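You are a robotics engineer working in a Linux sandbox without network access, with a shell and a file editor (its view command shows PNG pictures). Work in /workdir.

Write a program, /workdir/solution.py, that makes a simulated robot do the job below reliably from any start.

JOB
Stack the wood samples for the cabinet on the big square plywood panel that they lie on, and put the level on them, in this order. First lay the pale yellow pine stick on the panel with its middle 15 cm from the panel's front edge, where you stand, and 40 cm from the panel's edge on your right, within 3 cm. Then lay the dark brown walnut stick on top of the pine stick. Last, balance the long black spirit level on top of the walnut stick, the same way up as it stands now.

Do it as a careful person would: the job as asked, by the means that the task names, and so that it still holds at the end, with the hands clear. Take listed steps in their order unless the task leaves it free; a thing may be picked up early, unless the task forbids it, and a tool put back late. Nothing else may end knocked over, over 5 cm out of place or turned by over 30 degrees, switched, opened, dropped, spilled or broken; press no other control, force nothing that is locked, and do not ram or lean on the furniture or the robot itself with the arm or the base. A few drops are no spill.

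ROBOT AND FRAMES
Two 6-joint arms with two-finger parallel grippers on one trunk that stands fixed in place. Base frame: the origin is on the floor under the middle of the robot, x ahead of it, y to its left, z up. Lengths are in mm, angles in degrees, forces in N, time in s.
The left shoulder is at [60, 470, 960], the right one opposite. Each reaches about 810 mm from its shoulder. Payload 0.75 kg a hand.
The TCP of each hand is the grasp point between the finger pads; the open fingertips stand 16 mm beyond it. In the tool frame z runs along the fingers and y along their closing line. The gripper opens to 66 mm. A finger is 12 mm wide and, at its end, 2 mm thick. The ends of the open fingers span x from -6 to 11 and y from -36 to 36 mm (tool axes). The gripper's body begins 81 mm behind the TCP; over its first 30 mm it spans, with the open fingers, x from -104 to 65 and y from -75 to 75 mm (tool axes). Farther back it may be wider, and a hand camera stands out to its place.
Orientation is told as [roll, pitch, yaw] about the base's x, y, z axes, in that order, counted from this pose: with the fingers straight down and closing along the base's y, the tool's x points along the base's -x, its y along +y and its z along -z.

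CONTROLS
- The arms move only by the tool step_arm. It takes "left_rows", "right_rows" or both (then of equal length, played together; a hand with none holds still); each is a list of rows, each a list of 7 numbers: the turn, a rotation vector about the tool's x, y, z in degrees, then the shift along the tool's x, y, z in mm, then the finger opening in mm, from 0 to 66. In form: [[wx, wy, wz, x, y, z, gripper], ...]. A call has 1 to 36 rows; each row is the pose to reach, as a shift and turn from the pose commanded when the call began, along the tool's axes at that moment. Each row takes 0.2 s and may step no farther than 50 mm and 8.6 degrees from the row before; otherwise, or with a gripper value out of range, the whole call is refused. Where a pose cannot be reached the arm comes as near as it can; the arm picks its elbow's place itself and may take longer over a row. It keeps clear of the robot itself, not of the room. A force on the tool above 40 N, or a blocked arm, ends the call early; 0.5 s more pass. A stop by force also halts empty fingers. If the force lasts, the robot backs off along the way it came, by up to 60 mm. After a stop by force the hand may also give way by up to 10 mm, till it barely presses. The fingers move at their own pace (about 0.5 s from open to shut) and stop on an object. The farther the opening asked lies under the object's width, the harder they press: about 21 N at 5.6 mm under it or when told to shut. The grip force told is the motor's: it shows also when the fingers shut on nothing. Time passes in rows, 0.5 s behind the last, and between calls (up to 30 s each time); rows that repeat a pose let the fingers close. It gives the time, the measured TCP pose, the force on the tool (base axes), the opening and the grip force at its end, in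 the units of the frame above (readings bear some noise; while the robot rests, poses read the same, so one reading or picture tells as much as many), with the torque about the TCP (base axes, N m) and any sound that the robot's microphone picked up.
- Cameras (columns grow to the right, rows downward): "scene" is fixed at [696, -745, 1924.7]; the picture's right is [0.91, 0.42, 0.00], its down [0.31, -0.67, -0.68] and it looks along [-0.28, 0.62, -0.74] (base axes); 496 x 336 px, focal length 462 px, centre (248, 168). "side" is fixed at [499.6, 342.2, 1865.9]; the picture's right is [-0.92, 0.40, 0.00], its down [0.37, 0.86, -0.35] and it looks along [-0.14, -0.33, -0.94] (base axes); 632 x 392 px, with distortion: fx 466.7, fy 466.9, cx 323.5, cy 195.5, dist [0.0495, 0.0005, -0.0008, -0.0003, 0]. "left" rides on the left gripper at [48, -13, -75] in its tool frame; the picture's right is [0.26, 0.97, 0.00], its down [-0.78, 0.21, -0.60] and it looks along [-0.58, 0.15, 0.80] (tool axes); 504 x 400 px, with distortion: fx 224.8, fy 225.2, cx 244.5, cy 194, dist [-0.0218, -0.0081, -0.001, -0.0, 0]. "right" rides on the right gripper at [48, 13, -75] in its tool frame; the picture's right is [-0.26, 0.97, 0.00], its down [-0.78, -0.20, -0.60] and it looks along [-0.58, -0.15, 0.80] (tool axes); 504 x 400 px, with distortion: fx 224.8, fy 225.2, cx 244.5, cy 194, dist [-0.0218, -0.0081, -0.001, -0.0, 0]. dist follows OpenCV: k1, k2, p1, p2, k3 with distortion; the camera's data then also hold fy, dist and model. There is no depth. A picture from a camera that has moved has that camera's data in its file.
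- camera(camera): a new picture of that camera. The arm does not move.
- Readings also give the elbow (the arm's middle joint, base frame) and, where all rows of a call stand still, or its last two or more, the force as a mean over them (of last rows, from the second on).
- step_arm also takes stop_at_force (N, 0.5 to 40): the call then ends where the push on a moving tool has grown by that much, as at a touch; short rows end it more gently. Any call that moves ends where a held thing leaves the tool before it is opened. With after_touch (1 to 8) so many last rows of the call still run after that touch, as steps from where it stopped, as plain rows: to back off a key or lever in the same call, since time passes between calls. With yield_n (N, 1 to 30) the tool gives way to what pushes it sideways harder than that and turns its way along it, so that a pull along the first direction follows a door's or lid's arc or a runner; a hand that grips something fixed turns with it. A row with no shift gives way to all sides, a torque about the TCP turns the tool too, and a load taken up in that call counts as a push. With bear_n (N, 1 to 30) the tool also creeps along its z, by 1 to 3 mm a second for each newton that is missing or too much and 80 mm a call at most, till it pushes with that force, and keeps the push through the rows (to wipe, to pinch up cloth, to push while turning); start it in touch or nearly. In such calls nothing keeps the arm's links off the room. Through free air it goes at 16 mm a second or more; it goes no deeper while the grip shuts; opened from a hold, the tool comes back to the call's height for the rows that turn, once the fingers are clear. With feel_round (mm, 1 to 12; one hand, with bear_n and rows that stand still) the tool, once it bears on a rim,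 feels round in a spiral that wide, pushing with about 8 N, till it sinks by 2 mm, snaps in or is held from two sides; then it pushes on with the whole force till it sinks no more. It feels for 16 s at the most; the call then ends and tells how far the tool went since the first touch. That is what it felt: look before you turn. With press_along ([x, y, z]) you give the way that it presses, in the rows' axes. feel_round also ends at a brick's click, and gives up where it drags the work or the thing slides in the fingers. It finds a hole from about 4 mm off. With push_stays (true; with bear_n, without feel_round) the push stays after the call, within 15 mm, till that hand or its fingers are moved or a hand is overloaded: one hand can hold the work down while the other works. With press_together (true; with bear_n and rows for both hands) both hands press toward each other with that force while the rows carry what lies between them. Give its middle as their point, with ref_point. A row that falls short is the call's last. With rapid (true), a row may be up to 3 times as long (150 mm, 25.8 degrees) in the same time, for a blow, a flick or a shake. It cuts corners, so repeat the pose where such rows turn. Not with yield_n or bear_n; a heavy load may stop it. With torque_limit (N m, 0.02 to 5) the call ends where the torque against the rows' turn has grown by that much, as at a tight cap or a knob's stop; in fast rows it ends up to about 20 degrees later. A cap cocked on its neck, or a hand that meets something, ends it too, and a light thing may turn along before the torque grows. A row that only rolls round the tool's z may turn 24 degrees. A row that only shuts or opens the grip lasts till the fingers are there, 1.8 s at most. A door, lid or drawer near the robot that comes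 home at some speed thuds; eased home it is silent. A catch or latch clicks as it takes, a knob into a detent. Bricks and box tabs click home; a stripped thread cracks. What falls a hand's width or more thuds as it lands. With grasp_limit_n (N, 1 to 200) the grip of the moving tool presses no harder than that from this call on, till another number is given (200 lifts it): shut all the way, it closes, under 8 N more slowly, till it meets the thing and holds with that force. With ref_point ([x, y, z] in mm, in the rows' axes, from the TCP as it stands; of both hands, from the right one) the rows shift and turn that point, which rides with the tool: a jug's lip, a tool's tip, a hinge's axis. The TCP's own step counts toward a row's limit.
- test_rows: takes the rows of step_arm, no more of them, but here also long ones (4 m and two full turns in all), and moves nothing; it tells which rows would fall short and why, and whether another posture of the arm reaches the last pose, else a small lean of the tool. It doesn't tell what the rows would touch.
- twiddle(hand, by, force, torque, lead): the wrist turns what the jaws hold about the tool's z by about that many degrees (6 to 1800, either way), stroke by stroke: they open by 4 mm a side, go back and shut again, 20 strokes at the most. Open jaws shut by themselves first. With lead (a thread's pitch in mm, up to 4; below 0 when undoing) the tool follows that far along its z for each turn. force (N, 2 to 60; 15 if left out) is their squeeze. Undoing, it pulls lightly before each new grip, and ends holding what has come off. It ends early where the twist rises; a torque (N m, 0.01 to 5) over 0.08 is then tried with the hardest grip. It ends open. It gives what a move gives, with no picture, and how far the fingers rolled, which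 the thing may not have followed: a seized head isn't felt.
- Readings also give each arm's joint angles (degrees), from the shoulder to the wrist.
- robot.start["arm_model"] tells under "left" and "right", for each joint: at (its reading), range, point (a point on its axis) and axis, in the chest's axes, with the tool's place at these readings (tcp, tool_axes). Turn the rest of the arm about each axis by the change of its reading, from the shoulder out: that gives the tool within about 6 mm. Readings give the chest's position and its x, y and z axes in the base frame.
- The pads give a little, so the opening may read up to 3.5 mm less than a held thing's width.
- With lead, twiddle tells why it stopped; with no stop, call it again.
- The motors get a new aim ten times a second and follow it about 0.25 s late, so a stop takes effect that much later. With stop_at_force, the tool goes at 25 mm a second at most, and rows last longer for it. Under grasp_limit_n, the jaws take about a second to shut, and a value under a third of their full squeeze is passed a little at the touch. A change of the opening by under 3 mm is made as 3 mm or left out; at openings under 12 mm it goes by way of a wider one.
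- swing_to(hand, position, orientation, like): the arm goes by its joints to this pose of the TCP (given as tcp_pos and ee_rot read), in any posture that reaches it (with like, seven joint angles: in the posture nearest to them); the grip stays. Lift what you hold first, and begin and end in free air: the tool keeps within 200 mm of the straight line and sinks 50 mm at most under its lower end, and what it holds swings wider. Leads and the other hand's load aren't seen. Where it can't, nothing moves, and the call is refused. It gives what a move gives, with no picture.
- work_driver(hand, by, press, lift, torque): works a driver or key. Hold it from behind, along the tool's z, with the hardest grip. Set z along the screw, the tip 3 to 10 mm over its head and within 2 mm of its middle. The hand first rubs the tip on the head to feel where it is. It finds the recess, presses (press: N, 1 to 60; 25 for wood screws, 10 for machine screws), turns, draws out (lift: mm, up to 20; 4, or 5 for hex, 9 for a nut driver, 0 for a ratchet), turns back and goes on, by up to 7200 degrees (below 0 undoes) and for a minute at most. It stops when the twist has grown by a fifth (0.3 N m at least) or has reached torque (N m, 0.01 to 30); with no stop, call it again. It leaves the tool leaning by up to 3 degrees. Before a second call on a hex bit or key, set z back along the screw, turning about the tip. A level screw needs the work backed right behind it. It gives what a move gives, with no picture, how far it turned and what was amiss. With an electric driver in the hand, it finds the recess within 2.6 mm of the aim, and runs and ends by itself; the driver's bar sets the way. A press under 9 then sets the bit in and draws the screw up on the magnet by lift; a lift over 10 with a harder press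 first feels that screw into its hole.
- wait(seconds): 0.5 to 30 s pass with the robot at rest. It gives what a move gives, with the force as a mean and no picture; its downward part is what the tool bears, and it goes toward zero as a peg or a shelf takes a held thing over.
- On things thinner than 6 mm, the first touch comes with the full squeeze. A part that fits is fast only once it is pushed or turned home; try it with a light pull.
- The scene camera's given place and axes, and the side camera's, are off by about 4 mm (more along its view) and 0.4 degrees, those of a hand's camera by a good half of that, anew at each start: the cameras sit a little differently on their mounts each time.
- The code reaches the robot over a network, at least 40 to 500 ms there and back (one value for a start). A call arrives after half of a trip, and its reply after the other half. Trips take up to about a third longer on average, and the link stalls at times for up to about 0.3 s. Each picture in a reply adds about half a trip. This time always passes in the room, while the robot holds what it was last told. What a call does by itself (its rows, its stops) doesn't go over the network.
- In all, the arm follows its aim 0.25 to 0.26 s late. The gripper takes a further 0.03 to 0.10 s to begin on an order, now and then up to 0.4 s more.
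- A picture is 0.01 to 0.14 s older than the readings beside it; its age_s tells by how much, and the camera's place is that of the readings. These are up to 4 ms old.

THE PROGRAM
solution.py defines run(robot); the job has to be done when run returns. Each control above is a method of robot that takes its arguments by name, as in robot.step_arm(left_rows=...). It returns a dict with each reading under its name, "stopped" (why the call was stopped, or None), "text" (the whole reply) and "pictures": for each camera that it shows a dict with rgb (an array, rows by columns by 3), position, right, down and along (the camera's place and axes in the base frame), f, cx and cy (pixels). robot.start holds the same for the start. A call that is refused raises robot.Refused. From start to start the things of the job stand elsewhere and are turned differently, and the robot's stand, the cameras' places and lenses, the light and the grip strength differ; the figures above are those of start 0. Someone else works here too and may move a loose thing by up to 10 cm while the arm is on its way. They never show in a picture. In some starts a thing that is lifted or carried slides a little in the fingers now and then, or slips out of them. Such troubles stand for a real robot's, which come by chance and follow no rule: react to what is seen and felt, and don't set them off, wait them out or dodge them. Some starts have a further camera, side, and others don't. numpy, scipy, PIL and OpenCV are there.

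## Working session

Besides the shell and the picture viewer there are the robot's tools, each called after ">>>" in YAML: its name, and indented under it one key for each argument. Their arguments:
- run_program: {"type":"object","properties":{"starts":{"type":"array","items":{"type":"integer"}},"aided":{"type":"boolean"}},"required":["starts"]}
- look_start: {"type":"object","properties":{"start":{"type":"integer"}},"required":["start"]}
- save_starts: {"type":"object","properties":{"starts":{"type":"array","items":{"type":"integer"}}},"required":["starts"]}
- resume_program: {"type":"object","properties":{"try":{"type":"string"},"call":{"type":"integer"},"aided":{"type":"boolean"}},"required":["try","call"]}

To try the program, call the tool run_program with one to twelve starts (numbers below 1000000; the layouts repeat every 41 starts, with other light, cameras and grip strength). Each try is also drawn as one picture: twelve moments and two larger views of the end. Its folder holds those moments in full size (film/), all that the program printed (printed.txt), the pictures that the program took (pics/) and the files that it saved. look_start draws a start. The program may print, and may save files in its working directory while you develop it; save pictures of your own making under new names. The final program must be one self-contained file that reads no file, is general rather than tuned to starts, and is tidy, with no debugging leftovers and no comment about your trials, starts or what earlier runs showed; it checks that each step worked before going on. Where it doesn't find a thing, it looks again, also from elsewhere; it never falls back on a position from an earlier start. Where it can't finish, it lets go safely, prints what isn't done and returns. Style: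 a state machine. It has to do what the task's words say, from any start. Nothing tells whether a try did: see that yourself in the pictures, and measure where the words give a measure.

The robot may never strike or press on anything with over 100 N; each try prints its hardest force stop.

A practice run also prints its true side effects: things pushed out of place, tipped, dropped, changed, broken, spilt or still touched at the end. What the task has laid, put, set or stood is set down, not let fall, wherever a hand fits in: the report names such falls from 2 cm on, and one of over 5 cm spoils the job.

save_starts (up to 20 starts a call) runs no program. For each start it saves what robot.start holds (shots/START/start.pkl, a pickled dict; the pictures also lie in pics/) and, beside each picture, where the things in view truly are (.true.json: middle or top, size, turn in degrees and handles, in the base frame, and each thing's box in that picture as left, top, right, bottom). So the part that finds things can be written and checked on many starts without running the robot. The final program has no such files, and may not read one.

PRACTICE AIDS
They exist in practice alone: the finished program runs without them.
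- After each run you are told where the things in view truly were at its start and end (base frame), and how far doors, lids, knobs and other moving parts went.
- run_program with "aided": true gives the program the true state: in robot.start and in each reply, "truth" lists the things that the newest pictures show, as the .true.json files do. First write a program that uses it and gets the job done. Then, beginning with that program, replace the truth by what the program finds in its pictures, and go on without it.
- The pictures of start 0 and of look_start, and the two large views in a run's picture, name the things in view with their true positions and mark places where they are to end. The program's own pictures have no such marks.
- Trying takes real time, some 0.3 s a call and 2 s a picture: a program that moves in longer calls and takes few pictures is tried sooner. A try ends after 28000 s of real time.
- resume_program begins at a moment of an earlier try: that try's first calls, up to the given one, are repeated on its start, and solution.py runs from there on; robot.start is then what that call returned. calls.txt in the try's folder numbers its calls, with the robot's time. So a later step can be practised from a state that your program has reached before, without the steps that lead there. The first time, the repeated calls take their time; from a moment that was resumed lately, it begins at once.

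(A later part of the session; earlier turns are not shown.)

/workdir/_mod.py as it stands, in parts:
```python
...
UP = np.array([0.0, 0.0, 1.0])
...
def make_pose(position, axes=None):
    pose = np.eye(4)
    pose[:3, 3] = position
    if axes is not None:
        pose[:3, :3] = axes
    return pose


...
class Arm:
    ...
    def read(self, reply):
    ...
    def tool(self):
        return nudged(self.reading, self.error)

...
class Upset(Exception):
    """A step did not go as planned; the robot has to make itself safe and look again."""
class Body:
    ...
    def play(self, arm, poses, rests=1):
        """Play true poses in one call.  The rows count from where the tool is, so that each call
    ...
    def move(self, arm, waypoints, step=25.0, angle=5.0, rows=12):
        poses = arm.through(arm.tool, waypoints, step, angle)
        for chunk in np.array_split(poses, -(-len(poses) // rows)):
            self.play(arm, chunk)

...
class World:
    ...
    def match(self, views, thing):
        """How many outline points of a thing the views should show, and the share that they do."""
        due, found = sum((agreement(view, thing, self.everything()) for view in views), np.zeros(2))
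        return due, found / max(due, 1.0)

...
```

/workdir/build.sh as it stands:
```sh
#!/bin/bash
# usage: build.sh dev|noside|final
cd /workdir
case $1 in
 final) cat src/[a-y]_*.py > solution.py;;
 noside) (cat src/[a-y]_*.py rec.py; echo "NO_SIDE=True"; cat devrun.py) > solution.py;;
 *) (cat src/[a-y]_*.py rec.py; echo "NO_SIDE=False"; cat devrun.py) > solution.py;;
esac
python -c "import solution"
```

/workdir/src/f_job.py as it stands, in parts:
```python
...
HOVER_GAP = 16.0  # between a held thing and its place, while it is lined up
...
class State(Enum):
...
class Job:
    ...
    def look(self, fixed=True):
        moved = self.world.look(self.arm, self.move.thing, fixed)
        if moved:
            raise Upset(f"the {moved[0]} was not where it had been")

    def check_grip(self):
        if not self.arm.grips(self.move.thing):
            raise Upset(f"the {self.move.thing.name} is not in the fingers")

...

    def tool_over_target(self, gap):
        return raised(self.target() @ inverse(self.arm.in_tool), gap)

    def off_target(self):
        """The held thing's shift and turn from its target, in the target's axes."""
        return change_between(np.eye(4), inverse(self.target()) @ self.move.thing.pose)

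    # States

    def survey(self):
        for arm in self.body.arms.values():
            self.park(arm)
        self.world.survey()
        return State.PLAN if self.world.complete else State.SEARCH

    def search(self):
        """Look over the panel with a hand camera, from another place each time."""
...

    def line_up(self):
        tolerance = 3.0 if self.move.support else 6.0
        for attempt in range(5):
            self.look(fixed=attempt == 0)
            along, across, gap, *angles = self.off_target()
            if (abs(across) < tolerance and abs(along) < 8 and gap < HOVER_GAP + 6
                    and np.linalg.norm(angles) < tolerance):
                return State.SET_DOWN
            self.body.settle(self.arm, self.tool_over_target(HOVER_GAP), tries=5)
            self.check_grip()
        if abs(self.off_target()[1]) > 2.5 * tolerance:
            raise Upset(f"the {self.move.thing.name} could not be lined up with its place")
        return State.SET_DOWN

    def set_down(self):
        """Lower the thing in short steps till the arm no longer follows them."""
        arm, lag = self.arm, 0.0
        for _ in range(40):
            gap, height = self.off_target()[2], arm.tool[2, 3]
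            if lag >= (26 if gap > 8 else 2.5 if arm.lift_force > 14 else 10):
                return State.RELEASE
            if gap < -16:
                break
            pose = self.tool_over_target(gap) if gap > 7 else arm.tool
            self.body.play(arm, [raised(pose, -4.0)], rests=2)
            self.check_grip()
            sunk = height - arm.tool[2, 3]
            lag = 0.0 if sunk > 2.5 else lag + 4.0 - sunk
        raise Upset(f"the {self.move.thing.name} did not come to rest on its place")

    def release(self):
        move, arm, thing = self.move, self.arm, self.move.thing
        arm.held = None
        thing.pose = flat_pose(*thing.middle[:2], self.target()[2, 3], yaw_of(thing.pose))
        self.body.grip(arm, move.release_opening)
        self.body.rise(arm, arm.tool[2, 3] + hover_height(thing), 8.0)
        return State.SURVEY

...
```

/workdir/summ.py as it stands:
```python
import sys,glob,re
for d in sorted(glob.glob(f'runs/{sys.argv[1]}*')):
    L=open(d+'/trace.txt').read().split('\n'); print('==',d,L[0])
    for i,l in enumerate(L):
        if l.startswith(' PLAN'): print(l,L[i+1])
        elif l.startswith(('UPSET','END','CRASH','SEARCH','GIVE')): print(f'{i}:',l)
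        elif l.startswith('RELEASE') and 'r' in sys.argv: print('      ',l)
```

```bash
cd /workdir && cat > seg.py <<'EOF'
import sys
# seg.py run state nth before after
L=open(f'runs/{sys.argv[1]}/trace.txt').read().split('\n'); idx=[i for i,l in enumerate(L) if l.startswith(sys.argv[2])]
i=idx[int(sys.argv[3])]; print('==',sys.argv[1]); print('\n'.join(l[:290] for l in L[max(0,i-int(sys.argv[4])):i+int(sys.argv[5])]))
EOF
python seg.py 010_start2 RELEASE 3 24 3; python seg.py 010_start3 RELEASE 1 16 3; python seg.py 010_start4 RELEASE 1 16 3;  python seg.py 010_start4 RELEASE 4 16 3
```

```text
== 010_start2
      off [ -54.7 -111.9   30.8    0.0    0.2  -52.6] in hand [-2.2 -1.6 -1.0 -0.0 -0.3  0.1]
   #132 t187 r n6 g0 [462.6, -172.4, 1042.6] [0.6, -25.3, -7.2] F [3.6, 2.6, -1.5] w 31.2 32.9   
   #133 t189 r n6 g0 [458.6, -137.9, 1042.7] [0.1, -25.7, 8.0] F [-13.0, -13.2, -6.3] w 31.2 33.4   
   #134 t190 r n5 g0 [458.0, -110.5, 1032.3] [0.2, -24.7, 19.8] F [-13.6, -13.8, -5.7] w 31.2 32.6   
   #135 t192 r n5 g0 [455.7, -81.8, 1030.7] [-0.5, -25.1, 31.9] F [-13.6, -15.8, -8.7] w 31.2 33.2   
LINE_UP [ 0.5  0.5 26.6 -0.2 -0.3  0.2]
 LOOK[16] 0.9s [] err [-6.6 -1.5 -1.9 -0.5  0.4  0.0] sd [2.2 1.8 3.1 0.7 0.8 1.0] l(602,-297,955|75.9) w(452,-80,1020|31.5) p(450,-82,955|31.2)  TRUTH p(455,-81,955|210.0 t0.0) w(458,-80,1019|-148.0 t1.0) l(608,-297,955|76.0 t0.0)
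      off [ 2.7  0.2 26.5 -0.6 -0.2  0.3] in hand [-3.5 -1.6 -0.9  0.1 -0.4  0.2]
   #139 t195 r n3 g0 [454.3, -79.5, 1021.8] [0.2, -25.1, 31.7] F [5.9, 5.9, 5.1] w 31.2 33.2   
   #140 t196 r n2 g0 [453.5, -81.6, 1015.9] [0.2, -24.5, 31.4] F [7.5, 9.2, 5.3] w 31.2 33.3   
   #141 t197 r n2 g0 [454.8, -83.3, 1013.0] [0.2, -24.4, 31.2] F [12.2, 14.2, 5.0] w 31.2 32.7   
   #142 t198 r n2 g0 [454.4, -84.3, 1012.3] [0.1, -24.2, 31.2] F [2.3, 2.7, -7.4] w 31.2 32.8   
   #143 t199 r n2 g0 [453.7, -85.4, 1018.8] [0.2, -24.6, 31.1] F [-0.3, 0.6, -10.3] w 31.2 32.5   
 LOOK[17] 0.3s [] err [-6.6 -1.5 -2.1 -0.5  0.4  0.0] sd [2.5 2.2 3.2 0.7 0.9 1.0] l(602,-297,955|75.9) w(450,-83,1009|30.6) p(450,-82,955|31.2)  TRUTH p(455,-81,955|210.0 t0.0) w(456,-84,1007|-149.0 t0.0) l(608,-297,955|76.0 t0.0)
      off [-0.5 -1.0 15.5  0.0  1.1 -0.5] in hand [-4.3 -2.3 -2.1 -0.0 -1.1  0.6]
SET_DOWN [-0.5 -1.0 15.5  0.0  1.1 -0.5]
   #145 t201 r n3 g0 [454.9, -84.6, 1020.1] [0.3, -26.4, 31.5] F [16.0, 16.5, 3.4] w 31.2 32.4   
   #146 t202 r n3 g0 [454.5, -84.8, 1019.1] [0.2, -26.2, 31.8] F [14.2, 14.9, 3.6] w 31.2 32.5   
   #147 t203 r n3 g0 [453.0, -84.7, 1018.9] [0.4, -25.9, 31.6] F [3.6, 1.7, -2.6] w 31.2 32.7   
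   #148 t205 r n3 g0 [453.3, -84.3, 1019.2] [0.4, -26.1, 31.6] F [7.4, 7.0, 3.1] w 31.2 32.7   
   #149 t206 r n3 g0 [453.2, -84.1, 1017.9] [0.4, -26.1, 31.7] F [4.0, 3.6, 1.4] w 31.2 33.1   
   #150 t207 r n3 g0 [454.1, -85.2, 1017.8] [0.1, -26.2, 31.3] F [0.8, 1.0, 0.7] w 31.2 32.7   
   #151 t208 r n3 g0 [453.5, -85.1, 1015.6] [0.0, -25.8, 31.6] F [-4.7, -5.3, -1.4] w 31.2 33.5   
   #152 t210 r n3 g0 [452.8, -83.0, 1014.9] [0.6, -25.9, 31.8] F [0.9, 2.4, 5.1] w 31.2 32.3   
RELEASE [-0.1  1.9 11.2  0.4 -0.2  0.3]
   #153 t212 r n4 g62 [452.8, -82.9, 1014.8] [0.6, -25.9, 31.8] F [-1.8, -1.8, -1.2] w 62.1 0.0   
   #154 t214 r n6 g62 [452.0, -83.8, 1044.2] [0.5, -25.3, 31.9] F [-13.7, -13.6, -7.4] w 62.1 0.1   
== 010_start3
 LOOK[9] 0.7s [] err [ 0.4  4.9  1.1  1.1 -2.7  0.7] sd [1.0 2.5 0.3 0.3 0.2 0.3] l(554,70,955|83.1) w(410,-30,1024|89.7) p(409,-35,955|-90.1)  TRUTH p(405,-38,955|270.0 t0.0) w(407,-32,1024|-90.0 t1.0) l(550,67,955|-97.0 t0.0)
      off [ 5.0 -1.5 30.1 -0.3 -0.5 -0.2] in hand [-1.8  0.9 -2.2 -0.2 -0.4  0.2]
   #71 t93 r n3 g0 [407.0, -39.5, 1015.1] [2.8, -23.0, 88.6] F [8.5, 7.6, 4.8] w 31.2 33.3   
   #72 t94 r n2 g0 [406.8, -40.5, 1009.3] [3.1, -22.8, 88.2] F [13.2, 14.3, 4.9] w 31.2 33.0   
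   #73 t95 r n2 g0 [407.8, -41.3, 1009.4] [3.3, -22.9, 87.9] F [9.8, 9.4, -0.7] w 31.2 33.2   
   #74 t96 r n2 g0 [407.6, -42.0, 1010.2] [3.4, -22.8, 87.9] F [0.3, 2.0, -8.8] w 31.2 32.5   
   #75 t97 r n2 g0 [407.4, -42.2, 1016.4] [2.8, -23.3, 88.2] F [-0.7, 1.1, -8.3] w 31.2 32.6   
 LOOK[10] 0.3s [] err [ 0.5  4.9  0.8  1.1 -2.7  0.7] sd [1.4 2.8 0.7 0.3 0.3 0.3] l(554,70,955|83.2) w(409,-35,1009|89.9) p(409,-35,955|-90.1)  TRUTH p(405,-38,955|270.0 t0.0) w(406,-37,1010|-90.0 t0.0) l(550,67,955|-97.0 t0.0)
      off [ 0.4  0.0 15.7  0.1  0.1  0.0] in hand [-2.3  0.9 -2.1 -0.1 -0.4  0.1]
SET_DOWN [ 0.4  0.0 15.7  0.1  0.1  0.0]
   #77 t99 r n3 g0 [408.5, -41.4, 1017.5] [2.3, -23.7, 88.5] F [18.3, 18.6, 4.2] w 31.2 32.9   
   #78 t100 r n3 g0 [408.0, -42.3, 1014.2] [2.5, -23.5, 88.4] F [21.0, 19.3, 5.2] w 31.2 33.1   
   #79 t101 r n3 g0 [407.4, -43.0, 1012.0] [2.7, -23.3, 88.2] F [-1.6, -1.9, -7.6] w 31.2 33.0   
   #80 t102 r n3 g0 [407.7, -42.8, 1012.4] [2.6, -23.4, 88.2] F [7.2, 6.6, -0.2] w 31.2 33.4   
   #81 t104 r n3 g0 [408.2, -42.0, 1010.4] [2.3, -23.6, 88.1] F [14.6, 12.7, 4.3] w 31.2 33.1   
   #82 t105 r n3 g0 [408.0, -42.2, 1008.9] [2.2, -23.6, 88.4] F [9.6, 9.5, 2.8] w 31.2 33.1   
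RELEASE [-0.1 -0.7  7.7 -0.5 -0.3 -0.0]
   #83 t108 r n4 g62 [408.0, -42.1, 1009.1] [2.2, -23.6, 88.4] F [-5.3, -3.5, -2.7] w 62.2 0.1   
   #84 t109 r n6 g62 [404.9, -42.3, 1043.8] [2.8, -23.8, 88.8] F [-11.4, -10.6, -10.3] w 62.2 0.0   
== 010_start4
      off [ 3.9  3.1 22.9  0.5 -0.2 -0.3] in hand [-1.8  0.5 -1.9  0.1  0.5 -0.1]
   #65 t83 l n2 g0 [404.6, 16.1, 974.0] [1.9, -24.2, -49.3] F [15.7, -20.0, 1.5] w 38.3 30.1   
   #66 t84 l n2 g0 [403.2, 15.1, 974.5] [1.4, -24.2, -49.4] F [10.1, -11.3, -4.3] w 38.3 29.7   
   #67 t85 l n2 g0 [402.0, 15.8, 975.1] [1.3, -23.9, -49.3] F [2.0, -1.9, -9.0] w 38.3 30.3   
   #68 t86 l n2 g0 [403.1, 14.4, 977.1] [1.4, -24.4, -49.6] F [-0.3, 1.4, -9.6] w 38.3 30.3   
 LOOK[9] 0.3s [] err [-0.7 10.6  0.2  0.1  1.7 -1.4] sd [1.8 2.5 1.0 0.2 0.4 0.4] l(558,-80,955|97.5) w(326,-48,947|120.7) p(404,23,969|-50.3)  TRUTH p(403,18,968|-50.0 t1.0) w(328,-52,947|121.0 t0.0) l(561,-84,955|95.0 t0.0)
      off [ 0.6 -0.3 13.7 -0.1  0.2 -0.3] in hand [-1.7  0.6 -1.9 -0.0  0.5 -0.1]
SET_DOWN [ 0.6 -0.3 13.7 -0.1  0.2 -0.3]
   #70 t87 l n3 g0 [404.6, 12.6, 978.9] [1.5, -25.2, -49.6] F [12.6, -15.3, 0.9] w 38.3 29.5   
   #71 t88 l n3 g0 [403.4, 14.2, 974.9] [1.3, -25.0, -49.2] F [14.5, -20.4, 0.0] w 38.3 30.2   
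   #72 t89 l n3 g0 [402.8, 15.4, 971.3] [1.3, -24.9, -49.2] F [14.0, -20.6, 0.8] w 38.3 29.6   
   #73 t91 l n3 g0 [403.1, 15.0, 971.6] [1.3, -25.1, -49.2] F [9.1, -13.6, 0.8] w 38.3 30.2   
   #74 t92 l n3 g0 [403.2, 15.1, 971.7] [1.3, -25.2, -49.2] F [5.7, -8.7, 1.8] w 38.3 29.8   
   #75 t93 l n3 g0 [403.2, 15.3, 971.6] [1.3, -25.1, -49.2] F [-0.5, -0.2, -1.9] w 38.3 30.4   
   #76 t94 l n3 g0 [404.1, 16.2, 971.1] [1.4, -24.9, -49.7] F [-5.7, 7.8, -4.1] w 38.3 30.4   
   #77 t95 l n3 g0 [403.9, 15.7, 970.6] [1.1, -24.9, -49.2] F [-7.5, 9.3, -1.2] w 38.3 29.4   
RELEASE [-0.4  0.6  7.8 -0.2 -0.2  0.0]
   #78 t97 l n4 g66 [404.1, 15.5, 970.7] [1.1, -24.9, -49.2] F [-6.8, 9.8, -0.6] w 66.0 0.1   
   #79 t99 l n7 g66 [405.1, 15.2, 1002.4] [1.3, -24.2, -49.2] F [-7.0, 11.0, -8.3] w 66.0 0.1   
== 010_start4
   #183 t242 l n4 g0 [384.7, 34.4, 1061.6] [0.4, -24.7, -48.0] F [16.8, -21.8, 5.2] w 23.6 29.7   
LINE_UP [-0.7 -2.1 29.2  0.8 -0.0  0.3]
 LOOK[23] 0.7s [] err [-10.5  16.8   7.4  -0.4  -0.6  -1.9] sd [2.0 2.0 2.8 0.4 0.7 0.4] l(402,20,1062|-49.4) w(404,18,994|-49.7) p(400,27,955|-49.8)  TRUTH p(404,19,955|-49.0 t0.0) w(408,17,993|131.0 t0.0) l(397,23,1056|131.0 t0.0)
      off [-3.1 -0.2 29.8  0.4 -0.1  0.3] in hand [-4.6 -0.2 -3.4  0.0 -1.4 -0.4]
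   #187 t244 l n3 g0 [386.2, 32.3, 1054.6] [-0.3, -25.5, -47.8] F [10.3, -15.5, 2.7] w 23.6 29.4   
   #188 t245 l n2 g0 [387.4, 33.0, 1054.1] [-0.1, -25.5, -48.3] F [4.7, -8.7, 1.3] w 23.6 29.6   
   #189 t246 l n2 g0 [387.6, 33.3, 1051.6] [-0.5, -25.5, -48.1] F [4.5, -7.5, 3.9] w 23.6 29.5   
   #190 t247 l n2 g0 [387.3, 33.8, 1048.6] [-0.4, -24.5, -48.1] F [-12.8, 19.1, -14.1] w 23.6 30.0   
 LOOK[24] 0.3s [] err [-10.5  16.8   7.4  -0.4  -0.6  -1.9] sd [2.3 2.3 3.0 0.4 0.7 0.5] l(407,17,1048|-49.9) w(404,18,994|-49.7) p(400,27,955|-49.8)  TRUTH p(404,19,955|-49.0 t0.0) w(408,17,993|131.0 t0.0) l(400,21,1043|131.0 t1.0)
      off [ 3.4  1.5 15.6 -0.2  0.0 -0.2] in hand [-8.7 -1.0 -2.3 -0.1 -1.3 -0.3]
SET_DOWN [ 3.4  1.5 15.6 -0.2  0.0 -0.2]
   #192 t249 l n3 g0 [386.1, 33.5, 1041.9] [-0.3, -24.3, -47.6] F [6.9, -8.5, 3.6] w 23.6 29.9   
   #193 t250 l n3 g0 [385.7, 33.5, 1037.4] [-0.3, -24.8, -47.7] F [13.1, -16.4, 8.8] w 23.6 29.5   
   #194 t251 l n3 g0 [385.9, 33.3, 1037.4] [-0.3, -25.1, -47.8] F [10.4, -15.3, 10.7] w 23.6 30.0   
   #195 t252 l n3 g0 [386.0, 33.2, 1037.3] [-0.4, -25.6, -47.8] F [10.5, -12.0, 11.2] w 23.6 29.0   
   #196 t253 l n3 g0 [386.0, 33.2, 1037.3] [-0.4, -26.2, -47.9] F [10.6, -13.9, 13.3] w 23.6 30.0   
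RELEASE [ 2.3 -0.2  6.2 -0.1 -1.6 -0.0]
   #197 t256 l n4 g54 [385.9, 33.2, 1037.4] [-0.4, -26.2, -47.9] F [0.5, -1.0, 0.5] w 53.7 0.0   
   #198 t258 l n7 g54 [383.3, 35.7, 1077.4] [-0.3, -25.6, -47.7] F [-12.1, 17.6, -10.5] w 53.7 0.1   
```

```bash
cd /workdir && cat > gaps.py <<'EOF'
import sys,glob,re
import numpy as np
H={'p':46,'w':31,'l':46}
for d in sorted(glob.glob(f'runs/{sys.argv[1]}*')):
    L=open(d+'/trace.txt').read().split('\n'); z=None
    for i,l in enumerate(L):
        if l.startswith(' PLAN'): mv=L[i+1].split()
        m=re.match(r'\s+#\d+ t\d+ . n\d+ g\d+ \[([^\]]*)\] \[([^\]]*)\] F \[([^\]]*)\]',l)
        if m: z=eval(m[1])[2]; F=eval(m[3])
        if l.startswith(' LOOK') and 'TRUTH' in l: T={k:float(v) for k,v in re.findall(r'(\w)\(-?\d+,-?\d+,(\d+)\|',l.split('TRUTH')[1])}; zl=z
        if l.startswith('SET_DOWN'):
            est=float(l[10:].strip('[] ').split()[2]); z0=z; k=mv[0][0]; out=[]
            if mv[2]=='lift':
                tz=T[k]+z-zl; base=min([932,978,1009],key=lambda b:abs(tz-H[k]/2-est-b)); g0=tz-H[k]/2-base+(0.5 if k!='p' else 0)
            else: g0=est
            for l2 in L[i+1:]:
                m=re.match(r'\s+#\d+ t\d+ . n\d+ g\d+ \[([^\]]*)\] \[([^\]]*)\] F \[([^\]]*)\]',l2)
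                if not m:
                    if l2.startswith((' LOOK','      off')): continue
                    break
                out.append('%.0f/%.0f'%(g0+eval(m[1])[2]-z0,eval(m[3])[2]))
            print(d[-7:],k,mv[1],mv[2],mv[4],'bias %.0f'%(est-g0),' '.join(out))
EOF
python gaps.py 010
```

```text
_start0 p L lift p12 bias 2 15/1 11/2 5/4 1/6 0/12 -0/14
_start0 w L lift p34 bias -1 15/-2 10/5 7/5 5/5 2/5 0/7 0/14 -0/15
_start0 l L drag p18 bias 0 1/6 1/12 1/14
_start0 l L lift p24 bias 2 6/-1 -1/10 -1/11 -1/13 -1/15
_start1 w R drag p0 bias 0 -0/17
_start1 p L lift p34 bias -1 18/-5 22/-9 24/-5 25/-5 22/-7 18/-6 14/4 11/3 2/3 1/5 0/9 0/11
_start1 w R lift p24 bias -0 14/5 5/4 2/4 0/6 0/9 0/11 0/12
_start1 l R lift p34 bias -1 11/2 2/3 -0/8 0/10 0/12 -0/13
_start2 l R drag p18 bias 0 1/0 -1/5 -3/10 -4/17
_start2 p L drag p24 bias 0 3/5 -1/5 -3/6 -4/15
_start2 p R lift p12 bias 0 5/3 3/4 0/9 0/9 0/11 -0/13
_start2 w R lift p24 bias 2 15/3 14/4 14/-3 14/3 13/1 13/1 11/-1 10/5
_start2 l R lift p34 bias -1 10/-8 10/3 5/3 2/4 0/9 -0/14 -0/14
_start3 p L lift p34 bias -1 18/5 15/5 7/3 5/2 2/4 0/6 0/12 0/13 0/14
_start3 w R lift p24 bias -1 18/4 15/5 13/-8 13/-0 11/4 10/3
_start3 l R drag p34 bias 0 0/12 0/15
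_start3 l R lift p24 bias -1 6/4 2/4 -0/10 -0/12 -0/13 -0/15
_start4 w R drag p0 bias 0 2/5 0/14 -0/20
_start4 p L lift p24 bias 1 15/1 11/0 7/1 7/1 8/2 7/-2 7/-4 6/-1
_start4 w L lift p24 bias -5 19/2 14/7 6/4 2/5 0/5 0/12 -0/14 -0/16
_start4 l L drag p18 bias 0 -6/5 -6/8 -6/12
_start4 l L lift p24 bias 4 5/4 0/9 0/11 0/11 0/13
_start5 p L lift p34 bias -1 16/3 3/3 -0/6 -0/9 -0/10 -0/11
_start5 w R lift p24 bias -4 3/6 1/6 0/12 0/14 0/16
_start5 l R drag p0 bias 0 -3/10 -3/11 -3/14
_start5 l R lift p34 bias 1 9/3 4/2 1/2 0/1 0/4 0/5
```

```bash
cd /workdir && python - <<'EOF'
p='src/f_job.py'; s=open(p).read()
a=s.index("    def line_up(self)"); b=s.index("    def release(self)")
s=s[:a]+'''    def line_up(self):
        for _ in range(4):
            self.look()
            if self.misfit() < 1:
                return State.SET_DOWN
            for _ in range(6):
                if self.misfit() > 0.7:
                    gap = np.clip(self.off_target()[2], 9.0, HOVER_GAP)
                    self.body.move(self.arm, [self.tool_over_target(gap)], 10, 3)
            self.check_grip()
        if self.misfit() > 2.5:
            raise Upset(f"the {self.move.thing.name} could not be lined up with its place")
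        return State.SET_DOWN

    def set_down(self):
        """Lower the thing in short steps till the arm no longer follows them.

        Friction alone can stall the arm for a while, so a long stall is needed where neither the
        force nor the height tells of a touch.
        """
        arm, lag = self.arm, 0.0
        for _ in range(60):
            gap, height = self.off_target()[2], arm.tool[2, 3]
            if lag >= (2.5 if gap < 12 and arm.lift_force > 8.5 else 14 if gap < 5 else 45):
                return State.RELEASE
            if gap < -16:
                break
            over = self.tool_over_target(gap) if gap > 7 else arm.tool
            self.body.play(arm, [make_pose(over[:3, 3] - 4 * UP, arm.tool[:3, :3])], rests=2)
            self.check_grip()
            sunk = height - arm.tool[2, 3]
            lag = 0.0 if sunk > 2.5 else lag + 4 - max(sunk, 0)
        raise Upset(f"the {self.move.thing.name} did not come to rest on its place")

'''+s[b:]
s=s.replace('''    # States
''','''    def misfit(self):
        """How badly the held thing is lined up over its target; under 1 is good."""
        along, across, gap, *angles = self.off_target()
        allowed = 3.0 if self.move.support else 6.0
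        return max(abs(across) / allowed, abs(along) / 8, gap / (HOVER_GAP + 10), np.linalg.norm(angles) / allowed)

    # States
''')
open(p,'w').write(s)
EOF
./build.sh dev
```

```text
(no output)
```

>>> run_program:
  starts: [6,7,8,9,10,11,12,13,14,15,16,17]
  aided: true

```text
start 6: the program ran to its end; ended at 329 s after 204 calls; force stops 0; side effects: none; picture: runs/011_start6/film.png
truly, at the start (base frame, mm): pine offcut middle [529.0, 195.0, 955.0], turned -90.0 degrees; square plywood panel middle [1114.0, 339.0, 926.0], turned -89.0 degrees; walnut offcut middle [490.0, -250.0, 947.0], turned 164.0 degrees; spirit level middle [553.0, 23.0, 955.0], turned -169.0 degrees
truly, at the end (base frame, mm): pine offcut middle [506.0, -30.0, 955.0], turned 110.0 degrees; square plywood panel middle [1114.0, 339.0, 926.0], turned -89.0 degrees; walnut offcut middle [508.0, -30.0, 993.0], turned -160.0 degrees; spirit level middle [507.0, -31.0, 1031.0], turned -159.0 degrees

start 7: the program ran to its end; ended at 276 s after 206 calls; force stops 0; side effects: none; picture: runs/011_start7/film.png
truly, at the start (base frame, mm): pine offcut middle [447.0, 77.0, 955.0], turned -90.0 degrees; square plywood panel middle [1114.0, 239.0, 926.0], turned -89.0 degrees; walnut offcut middle [497.0, -191.0, 947.0], turned -165.0 degrees; spirit level middle [665.0, -146.0, 955.0], turned -92.0 degrees
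truly, at the end (base frame, mm): pine offcut middle [505.0, -131.0, 955.0], turned 129.0 degrees; square plywood panel middle [1114.0, 239.0, 926.0], turned -89.0 degrees; walnut offcut middle [506.0, -130.0, 993.0], turned -141.0 degrees; spirit level middle [504.0, -129.0, 1031.0], turned -140.0 degrees

start 8: the program ran to its end; ended at 712 s after 361 calls; force stops 0; side effects: none; picture: runs/011_start8/film.png
truly, at the start (base frame, mm): pine offcut middle [495.0, 142.0, 955.0], turned -90.0 degrees; square plywood panel middle [1114.0, 439.0, 926.0], turned -89.0 degrees; walnut offcut middle [461.0, -108.0, 947.0], turned -32.0 degrees; spirit level middle [687.0, 176.0, 955.0], turned 77.0 degrees; tape measure middle [550.0, 430.0, 965.0], turned -90.0 degrees
truly, at the end (base frame, mm): pine offcut middle [501.0, 63.0, 955.0], turned -134.0 degrees; square plywood panel middle [1114.0, 439.0, 926.0], turned -89.0 degrees; walnut offcut middle [503.0, 65.0, 993.0], turned -44.0 degrees; spirit level middle [501.0, 62.0, 1031.0], turned 135.0 degrees; tape measure middle [550.0, 430.0, 965.0], turned -90.0 degrees
Not done: the pine stick does not lie at its place on the panel; the walnut stick does not lie on the pine stick; the level does not rest on the walnut stick. The last trouble was that not all of the things and the panel's corner could be found.

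start 9: the program ran to its end; ended at 184 s after 154 calls; force stops 0; side effects: none; picture: runs/011_start9/film.png
truly, at the start (base frame, mm): pine offcut middle [365.0, 150.0, 955.0], turned -90.0 degrees; square plywood panel middle [1014.0, 339.0, 926.0], turned -89.0 degrees; walnut offcut middle [389.0, -164.0, 947.0], turned -37.0 degrees; spirit level middle [540.0, -2.0, 955.0], turned 90.0 degrees; tape measure middle [450.0, 330.0, 965.0], turned -90.0 degrees
truly, at the end (base frame, mm): pine offcut middle [406.0, -35.0, 955.0], turned 178.0 degrees; square plywood panel middle [1014.0, 339.0, 926.0], turned -89.0 degrees; walnut offcut middle [407.0, -34.0, 993.0], turned -92.0 degrees; spirit level middle [407.0, -32.0, 1031.0], turned 88.0 degrees; tape measure middle [450.0, 330.0, 965.0], turned -90.0 degrees

start 10: the program ran to its end; ended at 274 s after 225 calls; force stops 0; side effects: none; picture: runs/011_start10/film.png
truly, at the start (base frame, mm): pine offcut middle [371.0, 258.0, 955.0], turned -90.0 degrees; square plywood panel middle [1014.0, 339.0, 926.0], turned -89.0 degrees; walnut offcut middle [343.0, -215.0, 947.0], turned 54.0 degrees; spirit level middle [576.0, 7.0, 955.0], turned 101.0 degrees; tape measure middle [450.0, 330.0, 965.0], turned -90.0 degrees
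truly, at the end (base frame, mm): pine offcut middle [406.0, -32.0, 955.0], turned -160.0 degrees; square plywood panel middle [1014.0, 339.0, 926.0], turned -89.0 degrees; walnut offcut middle [406.0, -33.0, 993.0], turned 110.0 degrees; spirit level middle [400.0, -17.0, 1031.0], turned 110.0 degrees; tape measure middle [450.0, 330.0, 965.0], turned -90.0 degrees

start 11: the program ran to its end; ended at 292 s after 178 calls; force stops 0; side effects: none; picture: runs/011_start11/film.png
truly, at the start (base frame, mm): pine offcut middle [339.0, 157.0, 955.0], turned -90.0 degrees; square plywood panel middle [1014.0, 339.0, 926.0], turned -89.0 degrees; walnut offcut middle [408.0, -144.0, 947.0], turned 74.0 degrees; spirit level middle [595.0, -36.0, 955.0], turned 94.0 degrees; tape measure middle [450.0, 330.0, 965.0], turned -90.0 degrees
truly, at the end (base frame, mm): pine offcut middle [405.0, -33.0, 955.0], turned -179.0 degrees; square plywood panel middle [1014.0, 339.0, 926.0], turned -89.0 degrees; walnut offcut middle [406.0, -33.0, 993.0], turned 90.0 degrees; spirit level middle [405.0, -33.0, 1031.0], turned 90.0 degrees; tape measure middle [450.0, 330.0, 965.0], turned -90.0 degrees

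start 12: the program ran to its end; ended at 196 s after 142 calls; force stops 0; side effects: none; picture: runs/011_start12/film.png
truly, at the start (base frame, mm): pine offcut middle [377.0, 141.0, 955.0], turned -90.0 degrees; square plywood panel middle [1064.0, 389.0, 926.0], turned -89.0 degrees; walnut offcut middle [486.0, -173.0, 947.0], turned 64.0 degrees; spirit level middle [650.0, -44.0, 955.0], turned -107.0 degrees; tape measure middle [500.0, 380.0, 965.0], turned -90.0 degrees
truly, at the end (base frame, mm): pine offcut middle [452.0, 17.0, 955.0], turned 171.0 degrees; square plywood panel middle [1064.0, 389.0, 926.0], turned -89.0 degrees; walnut offcut middle [448.0, 23.0, 993.0], turned 81.0 degrees; spirit level middle [443.0, -2.0, 1031.0], turned -100.0 degrees; tape measure middle [500.0, 380.0, 965.0], turned -90.0 degrees

start 13: the program ran to its end; ended at 262 s after 211 calls; force stops 0; side effects: none; picture: runs/011_start13/film.png
truly, at the start (base frame, mm): pine offcut middle [517.0, 104.0, 955.0], turned -90.0 degrees; square plywood panel middle [1064.0, 389.0, 926.0], turned -89.0 degrees; walnut offcut middle [533.0, -104.0, 947.0], turned 143.0 degrees; spirit level middle [487.0, 38.0, 955.0], turned 5.0 degrees; tape measure middle [500.0, 380.0, 965.0], turned -90.0 degrees
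truly, at the end (base frame, mm): pine offcut middle [455.0, 16.0, 955.0], turned -140.0 degrees; square plywood panel middle [1064.0, 389.0, 926.0], turned -89.0 degrees; walnut offcut middle [451.0, 8.0, 993.0], turned 133.0 degrees; spirit level middle [450.0, 5.0, 1031.0], turned -48.0 degrees; tape measure middle [500.0, 380.0, 965.0], turned -90.0 degrees

start 14: the program ran to its end; ended at 291 s after 187 calls; force stops 0; side effects: none; picture: runs/011_start14/film.png
truly, at the start (base frame, mm): pine offcut middle [356.0, 131.0, 955.0], turned -90.0 degrees; square plywood panel middle [1014.0, 339.0, 926.0], turned -89.0 degrees; walnut offcut middle [463.0, -145.0, 947.0], turned 103.0 degrees; spirit level middle [582.0, -12.0, 955.0], turned -79.0 degrees; tape measure middle [450.0, 330.0, 965.0], turned -90.0 degrees
truly, at the end (base frame, mm): pine offcut middle [405.0, -33.0, 955.0], turned 180.0 degrees; square plywood panel middle [1014.0, 339.0, 926.0], turned -89.0 degrees; walnut offcut middle [407.0, -33.0, 993.0], turned 91.0 degrees; spirit level middle [407.0, -32.0, 1031.0], turned -89.0 degrees; tape measure middle [450.0, 330.0, 965.0], turned -90.0 degrees

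start 15: the program ran to its end; ended at 266 s after 205 calls; force stops 0; side effects: none; picture: runs/011_start15/film.png
truly, at the start (base frame, mm): pine offcut middle [502.0, 102.0, 955.0], turned -90.0 degrees; square plywood panel middle [1114.0, 239.0, 926.0], turned -89.0 degrees; walnut offcut middle [594.0, -257.0, 947.0], turned 93.0 degrees; spirit level middle [532.0, -190.0, 955.0], turned 87.0 degrees
truly, at the end (base frame, mm): pine offcut middle [506.0, -131.0, 955.0], turned 129.0 degrees; square plywood panel middle [1114.0, 239.0, 926.0], turned -89.0 degrees; walnut offcut middle [509.0, -131.0, 993.0], turned 39.0 degrees; spirit level middle [507.0, -130.0, 1031.0], turned -141.0 degrees

start 16: the program ran to its end; ended at 1138 s after 790 calls; force stops 0; side effects: none; picture: runs/011_start16/film.png
truly, at the start (base frame, mm): pine offcut middle [574.0, 220.0, 955.0], turned -90.0 degrees; square plywood panel middle [1114.0, 339.0, 926.0], turned -89.0 degrees; walnut offcut middle [490.0, -233.0, 947.0], turned 6.0 degrees; spirit level middle [576.0, -25.0, 955.0], turned 145.0 degrees
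truly, at the end (base frame, mm): pine offcut middle [508.0, -26.0, 955.0], turned 149.0 degrees; square plywood panel middle [1114.0, 339.0, 926.0], turned -89.0 degrees; walnut offcut middle [511.0, -23.0, 993.0], turned 58.0 degrees; spirit level middle [394.0, 52.0, 955.0], turned 90.0 degrees
Not done: the level does not rest on the walnut stick. The last trouble was that the things did not stay where they were put.

start 17: the program ran to its end; ended at 210 s after 152 calls; force stops 0; side effects: none; picture: runs/011_start17/film.png
truly, at the start (base frame, mm): pine offcut middle [390.0, 37.0, 955.0], turned -90.0 degrees; square plywood panel middle [1064.0, 289.0, 926.0], turned -89.0 degrees; walnut offcut middle [538.0, -193.0, 947.0], turned 80.0 degrees; spirit level middle [649.0, -155.0, 955.0], turned 94.0 degrees; tape measure middle [500.0, 280.0, 965.0], turned -90.0 degrees
truly, at the end (base frame, mm): pine offcut middle [458.0, -79.0, 955.0], turned -49.0 degrees; square plywood panel middle [1064.0, 289.0, 926.0], turned -89.0 degrees; walnut offcut middle [457.0, -78.0, 993.0], turned 41.0 degrees; spirit level middle [460.0, -78.0, 1031.0], turned 41.0 degrees
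```

```bash
cd /workdir && python summ.py 011 | cut -c1-150 | awk '/^==/{c=0} {c++; if(c<16||/END/)print}'
```

```text
== runs/011_start10 cameras ['scene', 'side']
 PLAN 1.4s     pine L lift s0 p34 r0 o66/66 (370,257,0)->(404,-32,-70) z26 c1.6
 PLAN 1.3s     walnut R lift s0 p24 r0 o62/62 (341,-217,54)->(405,-33,109) z72 c1.6
 PLAN 1.3s     level L drag s-206 p18 r0 o54/54 (575,5,-78)->(500,50,-59) z0 c1.1
 PLAN 1.0s     level L lift s-18 p34 r0 o54/54 (504,48,-59)->(404,-33,-69) z103 c1.6
157: UPSET the level was not where it had been
 PLAN 0.7s     level L lift s-18 p34 r0 o54/54 (497,65,-58)->(404,-33,-69) z103 c1.6
258: END moves 5 upsets 1
== runs/011_start11 cameras ['scene', 'side']
 PLAN 1.4s     walnut R drag s-18 p0 r0 o62/62 (401,-143,74)->(465,-200,75) z0 c0.9
 PLAN 1.2s     pine L lift s0 p34 r0 o66/66 (331,157,0)->(398,-30,-90) z26 c1.6
 PLAN 1.1s     walnut R lift s0 p24 r0 o62/62 (466,-198,75)->(398,-33,90) z72 c1.3
 PLAN 1.4s     level R drag s-206 p18 r-14 o54/54 (588,-35,94)->(500,-150,90) z0 c1.3
 PLAN 0.7s     level R lift s0 p34 r0 o54/54 (500,-151,89)->(399,-32,90) z103 c1.4
214: END moves 5 upsets 0
== runs/011_start12 cameras ['scene', 'side']
 PLAN 1.8s     pine L lift s0 p34 r0 o66/66 (375,138,0)->(452,16,-100) z26 c1.8
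 PLAN 1.3s     walnut R lift s-18 p34 r0 o62/62 (483,-176,64)->(451,14,80) z72 c1.7
 PLAN 1.2s     level R drag s-206 p18 r-14 o54/54 (648,-47,73)->(535,-100,75) z0 c1.2
 PLAN 1.1s     level R lift s-36 p34 r0 o54/54 (530,-99,75)->(446,19,80) z102 c1.8
170: END moves 4 upsets 0
== runs/011_start13 cameras ['scene', 'side']
 PLAN 5.3s     level L lift s-18 p34 r0 o54/54 (482,30,4)->(500,200,0) z70 c2.1
 PLAN 1.2s     walnut R drag s-51 p0 r14 o62/62 (528,-111,-37)->(360,-100,-59) z0 c1.3
 PLAN 1.1s     pine L lift s0 p34 r0 o66/66 (512,96,0)->(450,10,-50) z26 c1.5
 PLAN 1.1s     walnut L lift s-18 p34 r0 o62/62 (358,-99,-59)->(451,8,-50) z71 c1.5
 PLAN 0.7s     level L lift s-18 p34 r0 o54/54 (504,199,0)->(451,6,-50) z102 c1.7
245: END moves 5 upsets 0
== runs/011_start14 cameras ['scene', 'side']
 PLAN 1.2s     walnut R drag s-72 p0 r0 o62/62 (464,-146,102)->(500,-250,105) z0 c1.0
 PLAN 1.0s     pine L lift s0 p34 r0 o66/66 (356,129,0)->(405,-32,-90) z26 c1.7
 PLAN 0.9s     walnut R lift s0 p24 r0 o62/62 (500,-254,105)->(406,-33,89) z72 c1.4
 PLAN 0.7s     level L drag s-206 p34 r0 o54/54 (583,-13,-78)->(500,-100,-90) z0 c1.2
 PLAN 0.7s     level R lift s0 p34 r0 o54/54 (500,-105,89)->(408,-35,91) z103 c1.5
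223: END moves 5 upsets 0
== runs/011_start15 cameras ['scene', 'side']
 PLAN 3.1s     level R drag s-18 p0 r-14 o54/54 (531,-189,87)->(500,-400,135) z0 c1.3
 PLAN 1.0s     pine L drag s-55 p18 r0 o66/66 (501,103,0)->(395,-50,-75) z0 c1.3
 PLAN 1.2s     pine R lift s0 p24 r0 o66/66 (395,-55,104)->(504,-130,40) z26 c1.3
 PLAN 1.1s     walnut R lift s0 p34 r0 o62/62 (592,-257,93)->(505,-130,39) z72 c1.8
 PLAN 0.7s     level R lift s-18 p24 r0 o54/54 (510,-404,-45)->(507,-130,38) z102 c1.6
241: END moves 5 upsets 0
== runs/011_start16 cameras ['scene', 'side']
 PLAN 11.1s     level L drag s-206 p18 r0 o54/54 (580,-26,-35)->(570,100,-30) z0 c1.0
 PLAN 3.8s     level L drag s-206 p0 r0 o54/54 (568,102,-30)->(395,50,-90) z0 c1.1
 PLAN 1.4s     pine L drag s-55 p34 r0 o66/66 (578,217,0)->(465,0,-90) z0 c1.6
 PLAN 1.5s     pine R lift s-36 p34 r0 o57/66 (467,-2,91)->(509,-31,59) z26 c2.3
 PLAN 0.8s     walnut R lift s-18 p34 r0 o62/62 (494,-234,6)->(512,-27,58) z72 c1.7
 PLAN 1.2s     walnut R lift s-36 p34 r0 o62/62 (513,-22,58)->(512,-26,58) z26 c1.6
 PLAN 1.9s     walnut R lift s-36 p34 r0 o62/62 (512,-24,57)->(512,-26,58) z26 c1.5
 PLAN 1.9s     level R drag s-206 p0 r0 o54/54 (397,49,91)->(395,50,90) z0 c0.9
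 PLAN 1.2s     level L drag s-206 p0 r0 o54/54 (397,49,-88)->(395,50,-90) z0 c0.9
 PLAN 1.8s     level L drag s-206 p0 r0 o54/54 (398,49,-88)->(395,50,-90) z0 c0.9
 PLAN 1.1s     level R drag s-206 p0 r0 o54/54 (399,49,90)->(395,50,90) z0 c0.9
 PLAN 1.6s     level R drag s-206 p0 r0 o54/54 (399,49,90)->(395,50,90) z0 c0.9
 PLAN 1.7s     level L drag s-206 p0 r0 o54/54 (399,49,-89)->(395,50,-90) z0 c0.9
 PLAN 1.3s     level R drag s-206 p0 r0 o54/54 (399,49,90)->(395,50,90) z0 c0.9
1007: END moves 30 upsets 0
== runs/011_start17 cameras ['scene', 'side']
 PLAN 1.7s     pine R lift s-36 p34 r0 o66/66 (393,36,0)->(458,-80,40) z26 c1.9
 PLAN 1.2s     walnut R lift s0 p24 r0 o62/62 (540,-193,80)->(461,-79,40) z72 c1.3
 PLAN 1.1s     level R drag s-206 p0 r-28 o54/54 (651,-156,93)->(570,-300,75) z0 c1.8
128: UPSET the right arm stopped: right hand out of reach, approached as far as the arm can
 PLAN 1.2s     level R lift s-18 p24 r0 o54/54 (567,-294,75)->(460,-78,40) z103 c1.5
182: END moves 4 upsets 1
== runs/011_start6 cameras ['scene', 'side']
 PLAN 3.3s     level R drag s-206 p18 r0 o54/54 (550,20,11)->(535,-100,14) z0 c1.0
 PLAN 3.0s     pine L drag s-36 p12 r0 o66/66 (525,192,0)->(395,50,-90) z0 c1.2
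 PLAN 1.4s     pine R lift s0 p34 r0 o66/66 (401,50,90)->(501,-34,20) z26 c2.0
 PLAN 1.3s     walnut R lift s-18 p34 r0 o62/62 (486,-253,-15)->(502,-32,19) z72 c1.7
 PLAN 0.9s     level R drag s-206 p0 r0 o54/54 (534,-95,16)->(535,-200,45) z0 c1.0
 PLAN 1.6s     level R lift s-36 p34 r0 o54/54 (533,-204,44)->(504,-31,20) z102 c1.8
251: END moves 6 upsets 0
== runs/011_start7 cameras ['scene', 'side']
 PLAN 2.8s     pine L drag s-55 p18 r0 o66/66 (452,71,0)->(395,0,-90) z0 c1.2
 PLAN 1.3s     level R drag s-206 p0 r-28 o54/54 (671,-151,88)->(605,-350,59) z0 c1.8
 PLAN 1.0s     walnut R drag s-72 p0 r0 o62/62 (503,-197,15)->(465,-300,29) z0 c1.0
 PLAN 1.0s     pine R lift s0 p24 r0 o66/66 (398,0,90)->(511,-138,40) z26 c1.4
 PLAN 0.9s     walnut R lift s0 p24 r0 o62/62 (464,-303,29)->(510,-136,39) z72 c1.3
 PLAN 0.7s     level R lift s-18 p24 r0 o54/54 (601,-348,60)->(510,-135,39) z103 c1.4
254: END moves 6 upsets 0
== runs/011_start8 cameras ['scene', 'side']
 PLAN 1.9s     pine L lift s0 p24 r0 o66/66 (492,145,0)->(502,72,-40) z26 c1.4
52: SEARCH 
 PLAN 1.3s     walnut R drag s-72 p0 r-14 o62/62 (457,-105,148)->(395,-50,105) z0 c1.3
 PLAN 0.9s     walnut L lift s0 p34 r0 o62/62 (391,-46,-75)->(504,71,-39) z72 c1.5
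 PLAN 0.9s     level L drag s-118 p0 r41 o54/54 (683,178,-103)->(535,150,-45) z0 c2.7
 PLAN 2.1s     walnut L lift s-18 p24 r0 o62/62 (500,73,-41)->(430,0,-45) z26 c1.4
 PLAN 1.8s     level L drag s-206 p0 r0 o54/54 (506,135,-54)->(535,300,-30) z0 c1.0
 PLAN 1.7s     walnut L lift s0 p34 r0 o62/62 (428,-1,-44)->(497,66,-44) z72 c1.4
317: SEARCH 
 PLAN 1.3s     level L lift s0 p34 r0 o54/54 (531,298,-30)->(500,67,-44) z103 c1.5
364: SEARCH 
368: SEARCH 
372: SEARCH 
376: SEARCH 
406: END moves 8 upsets 0
== runs/011_start9 cameras ['scene', 'side']
 PLAN 1.7s     pine L lift s0 p34 r0 o66/66 (365,148,0)->(404,-34,-90) z26 c1.7
 PLAN 1.3s     walnut R lift s-36 p12 r0 o62/62 (388,-166,143)->(405,-36,87) z71 c1.5
 PLAN 0.9s     level R drag s-206 p18 r0 o54/54 (540,-4,89)->(500,-150,90) z0 c1.2
 PLAN 1.3s     level R lift s0 p34 r0 o54/54 (505,-146,89)->(407,-35,87) z102 c1.4
180: END moves 4 upsets 0
```

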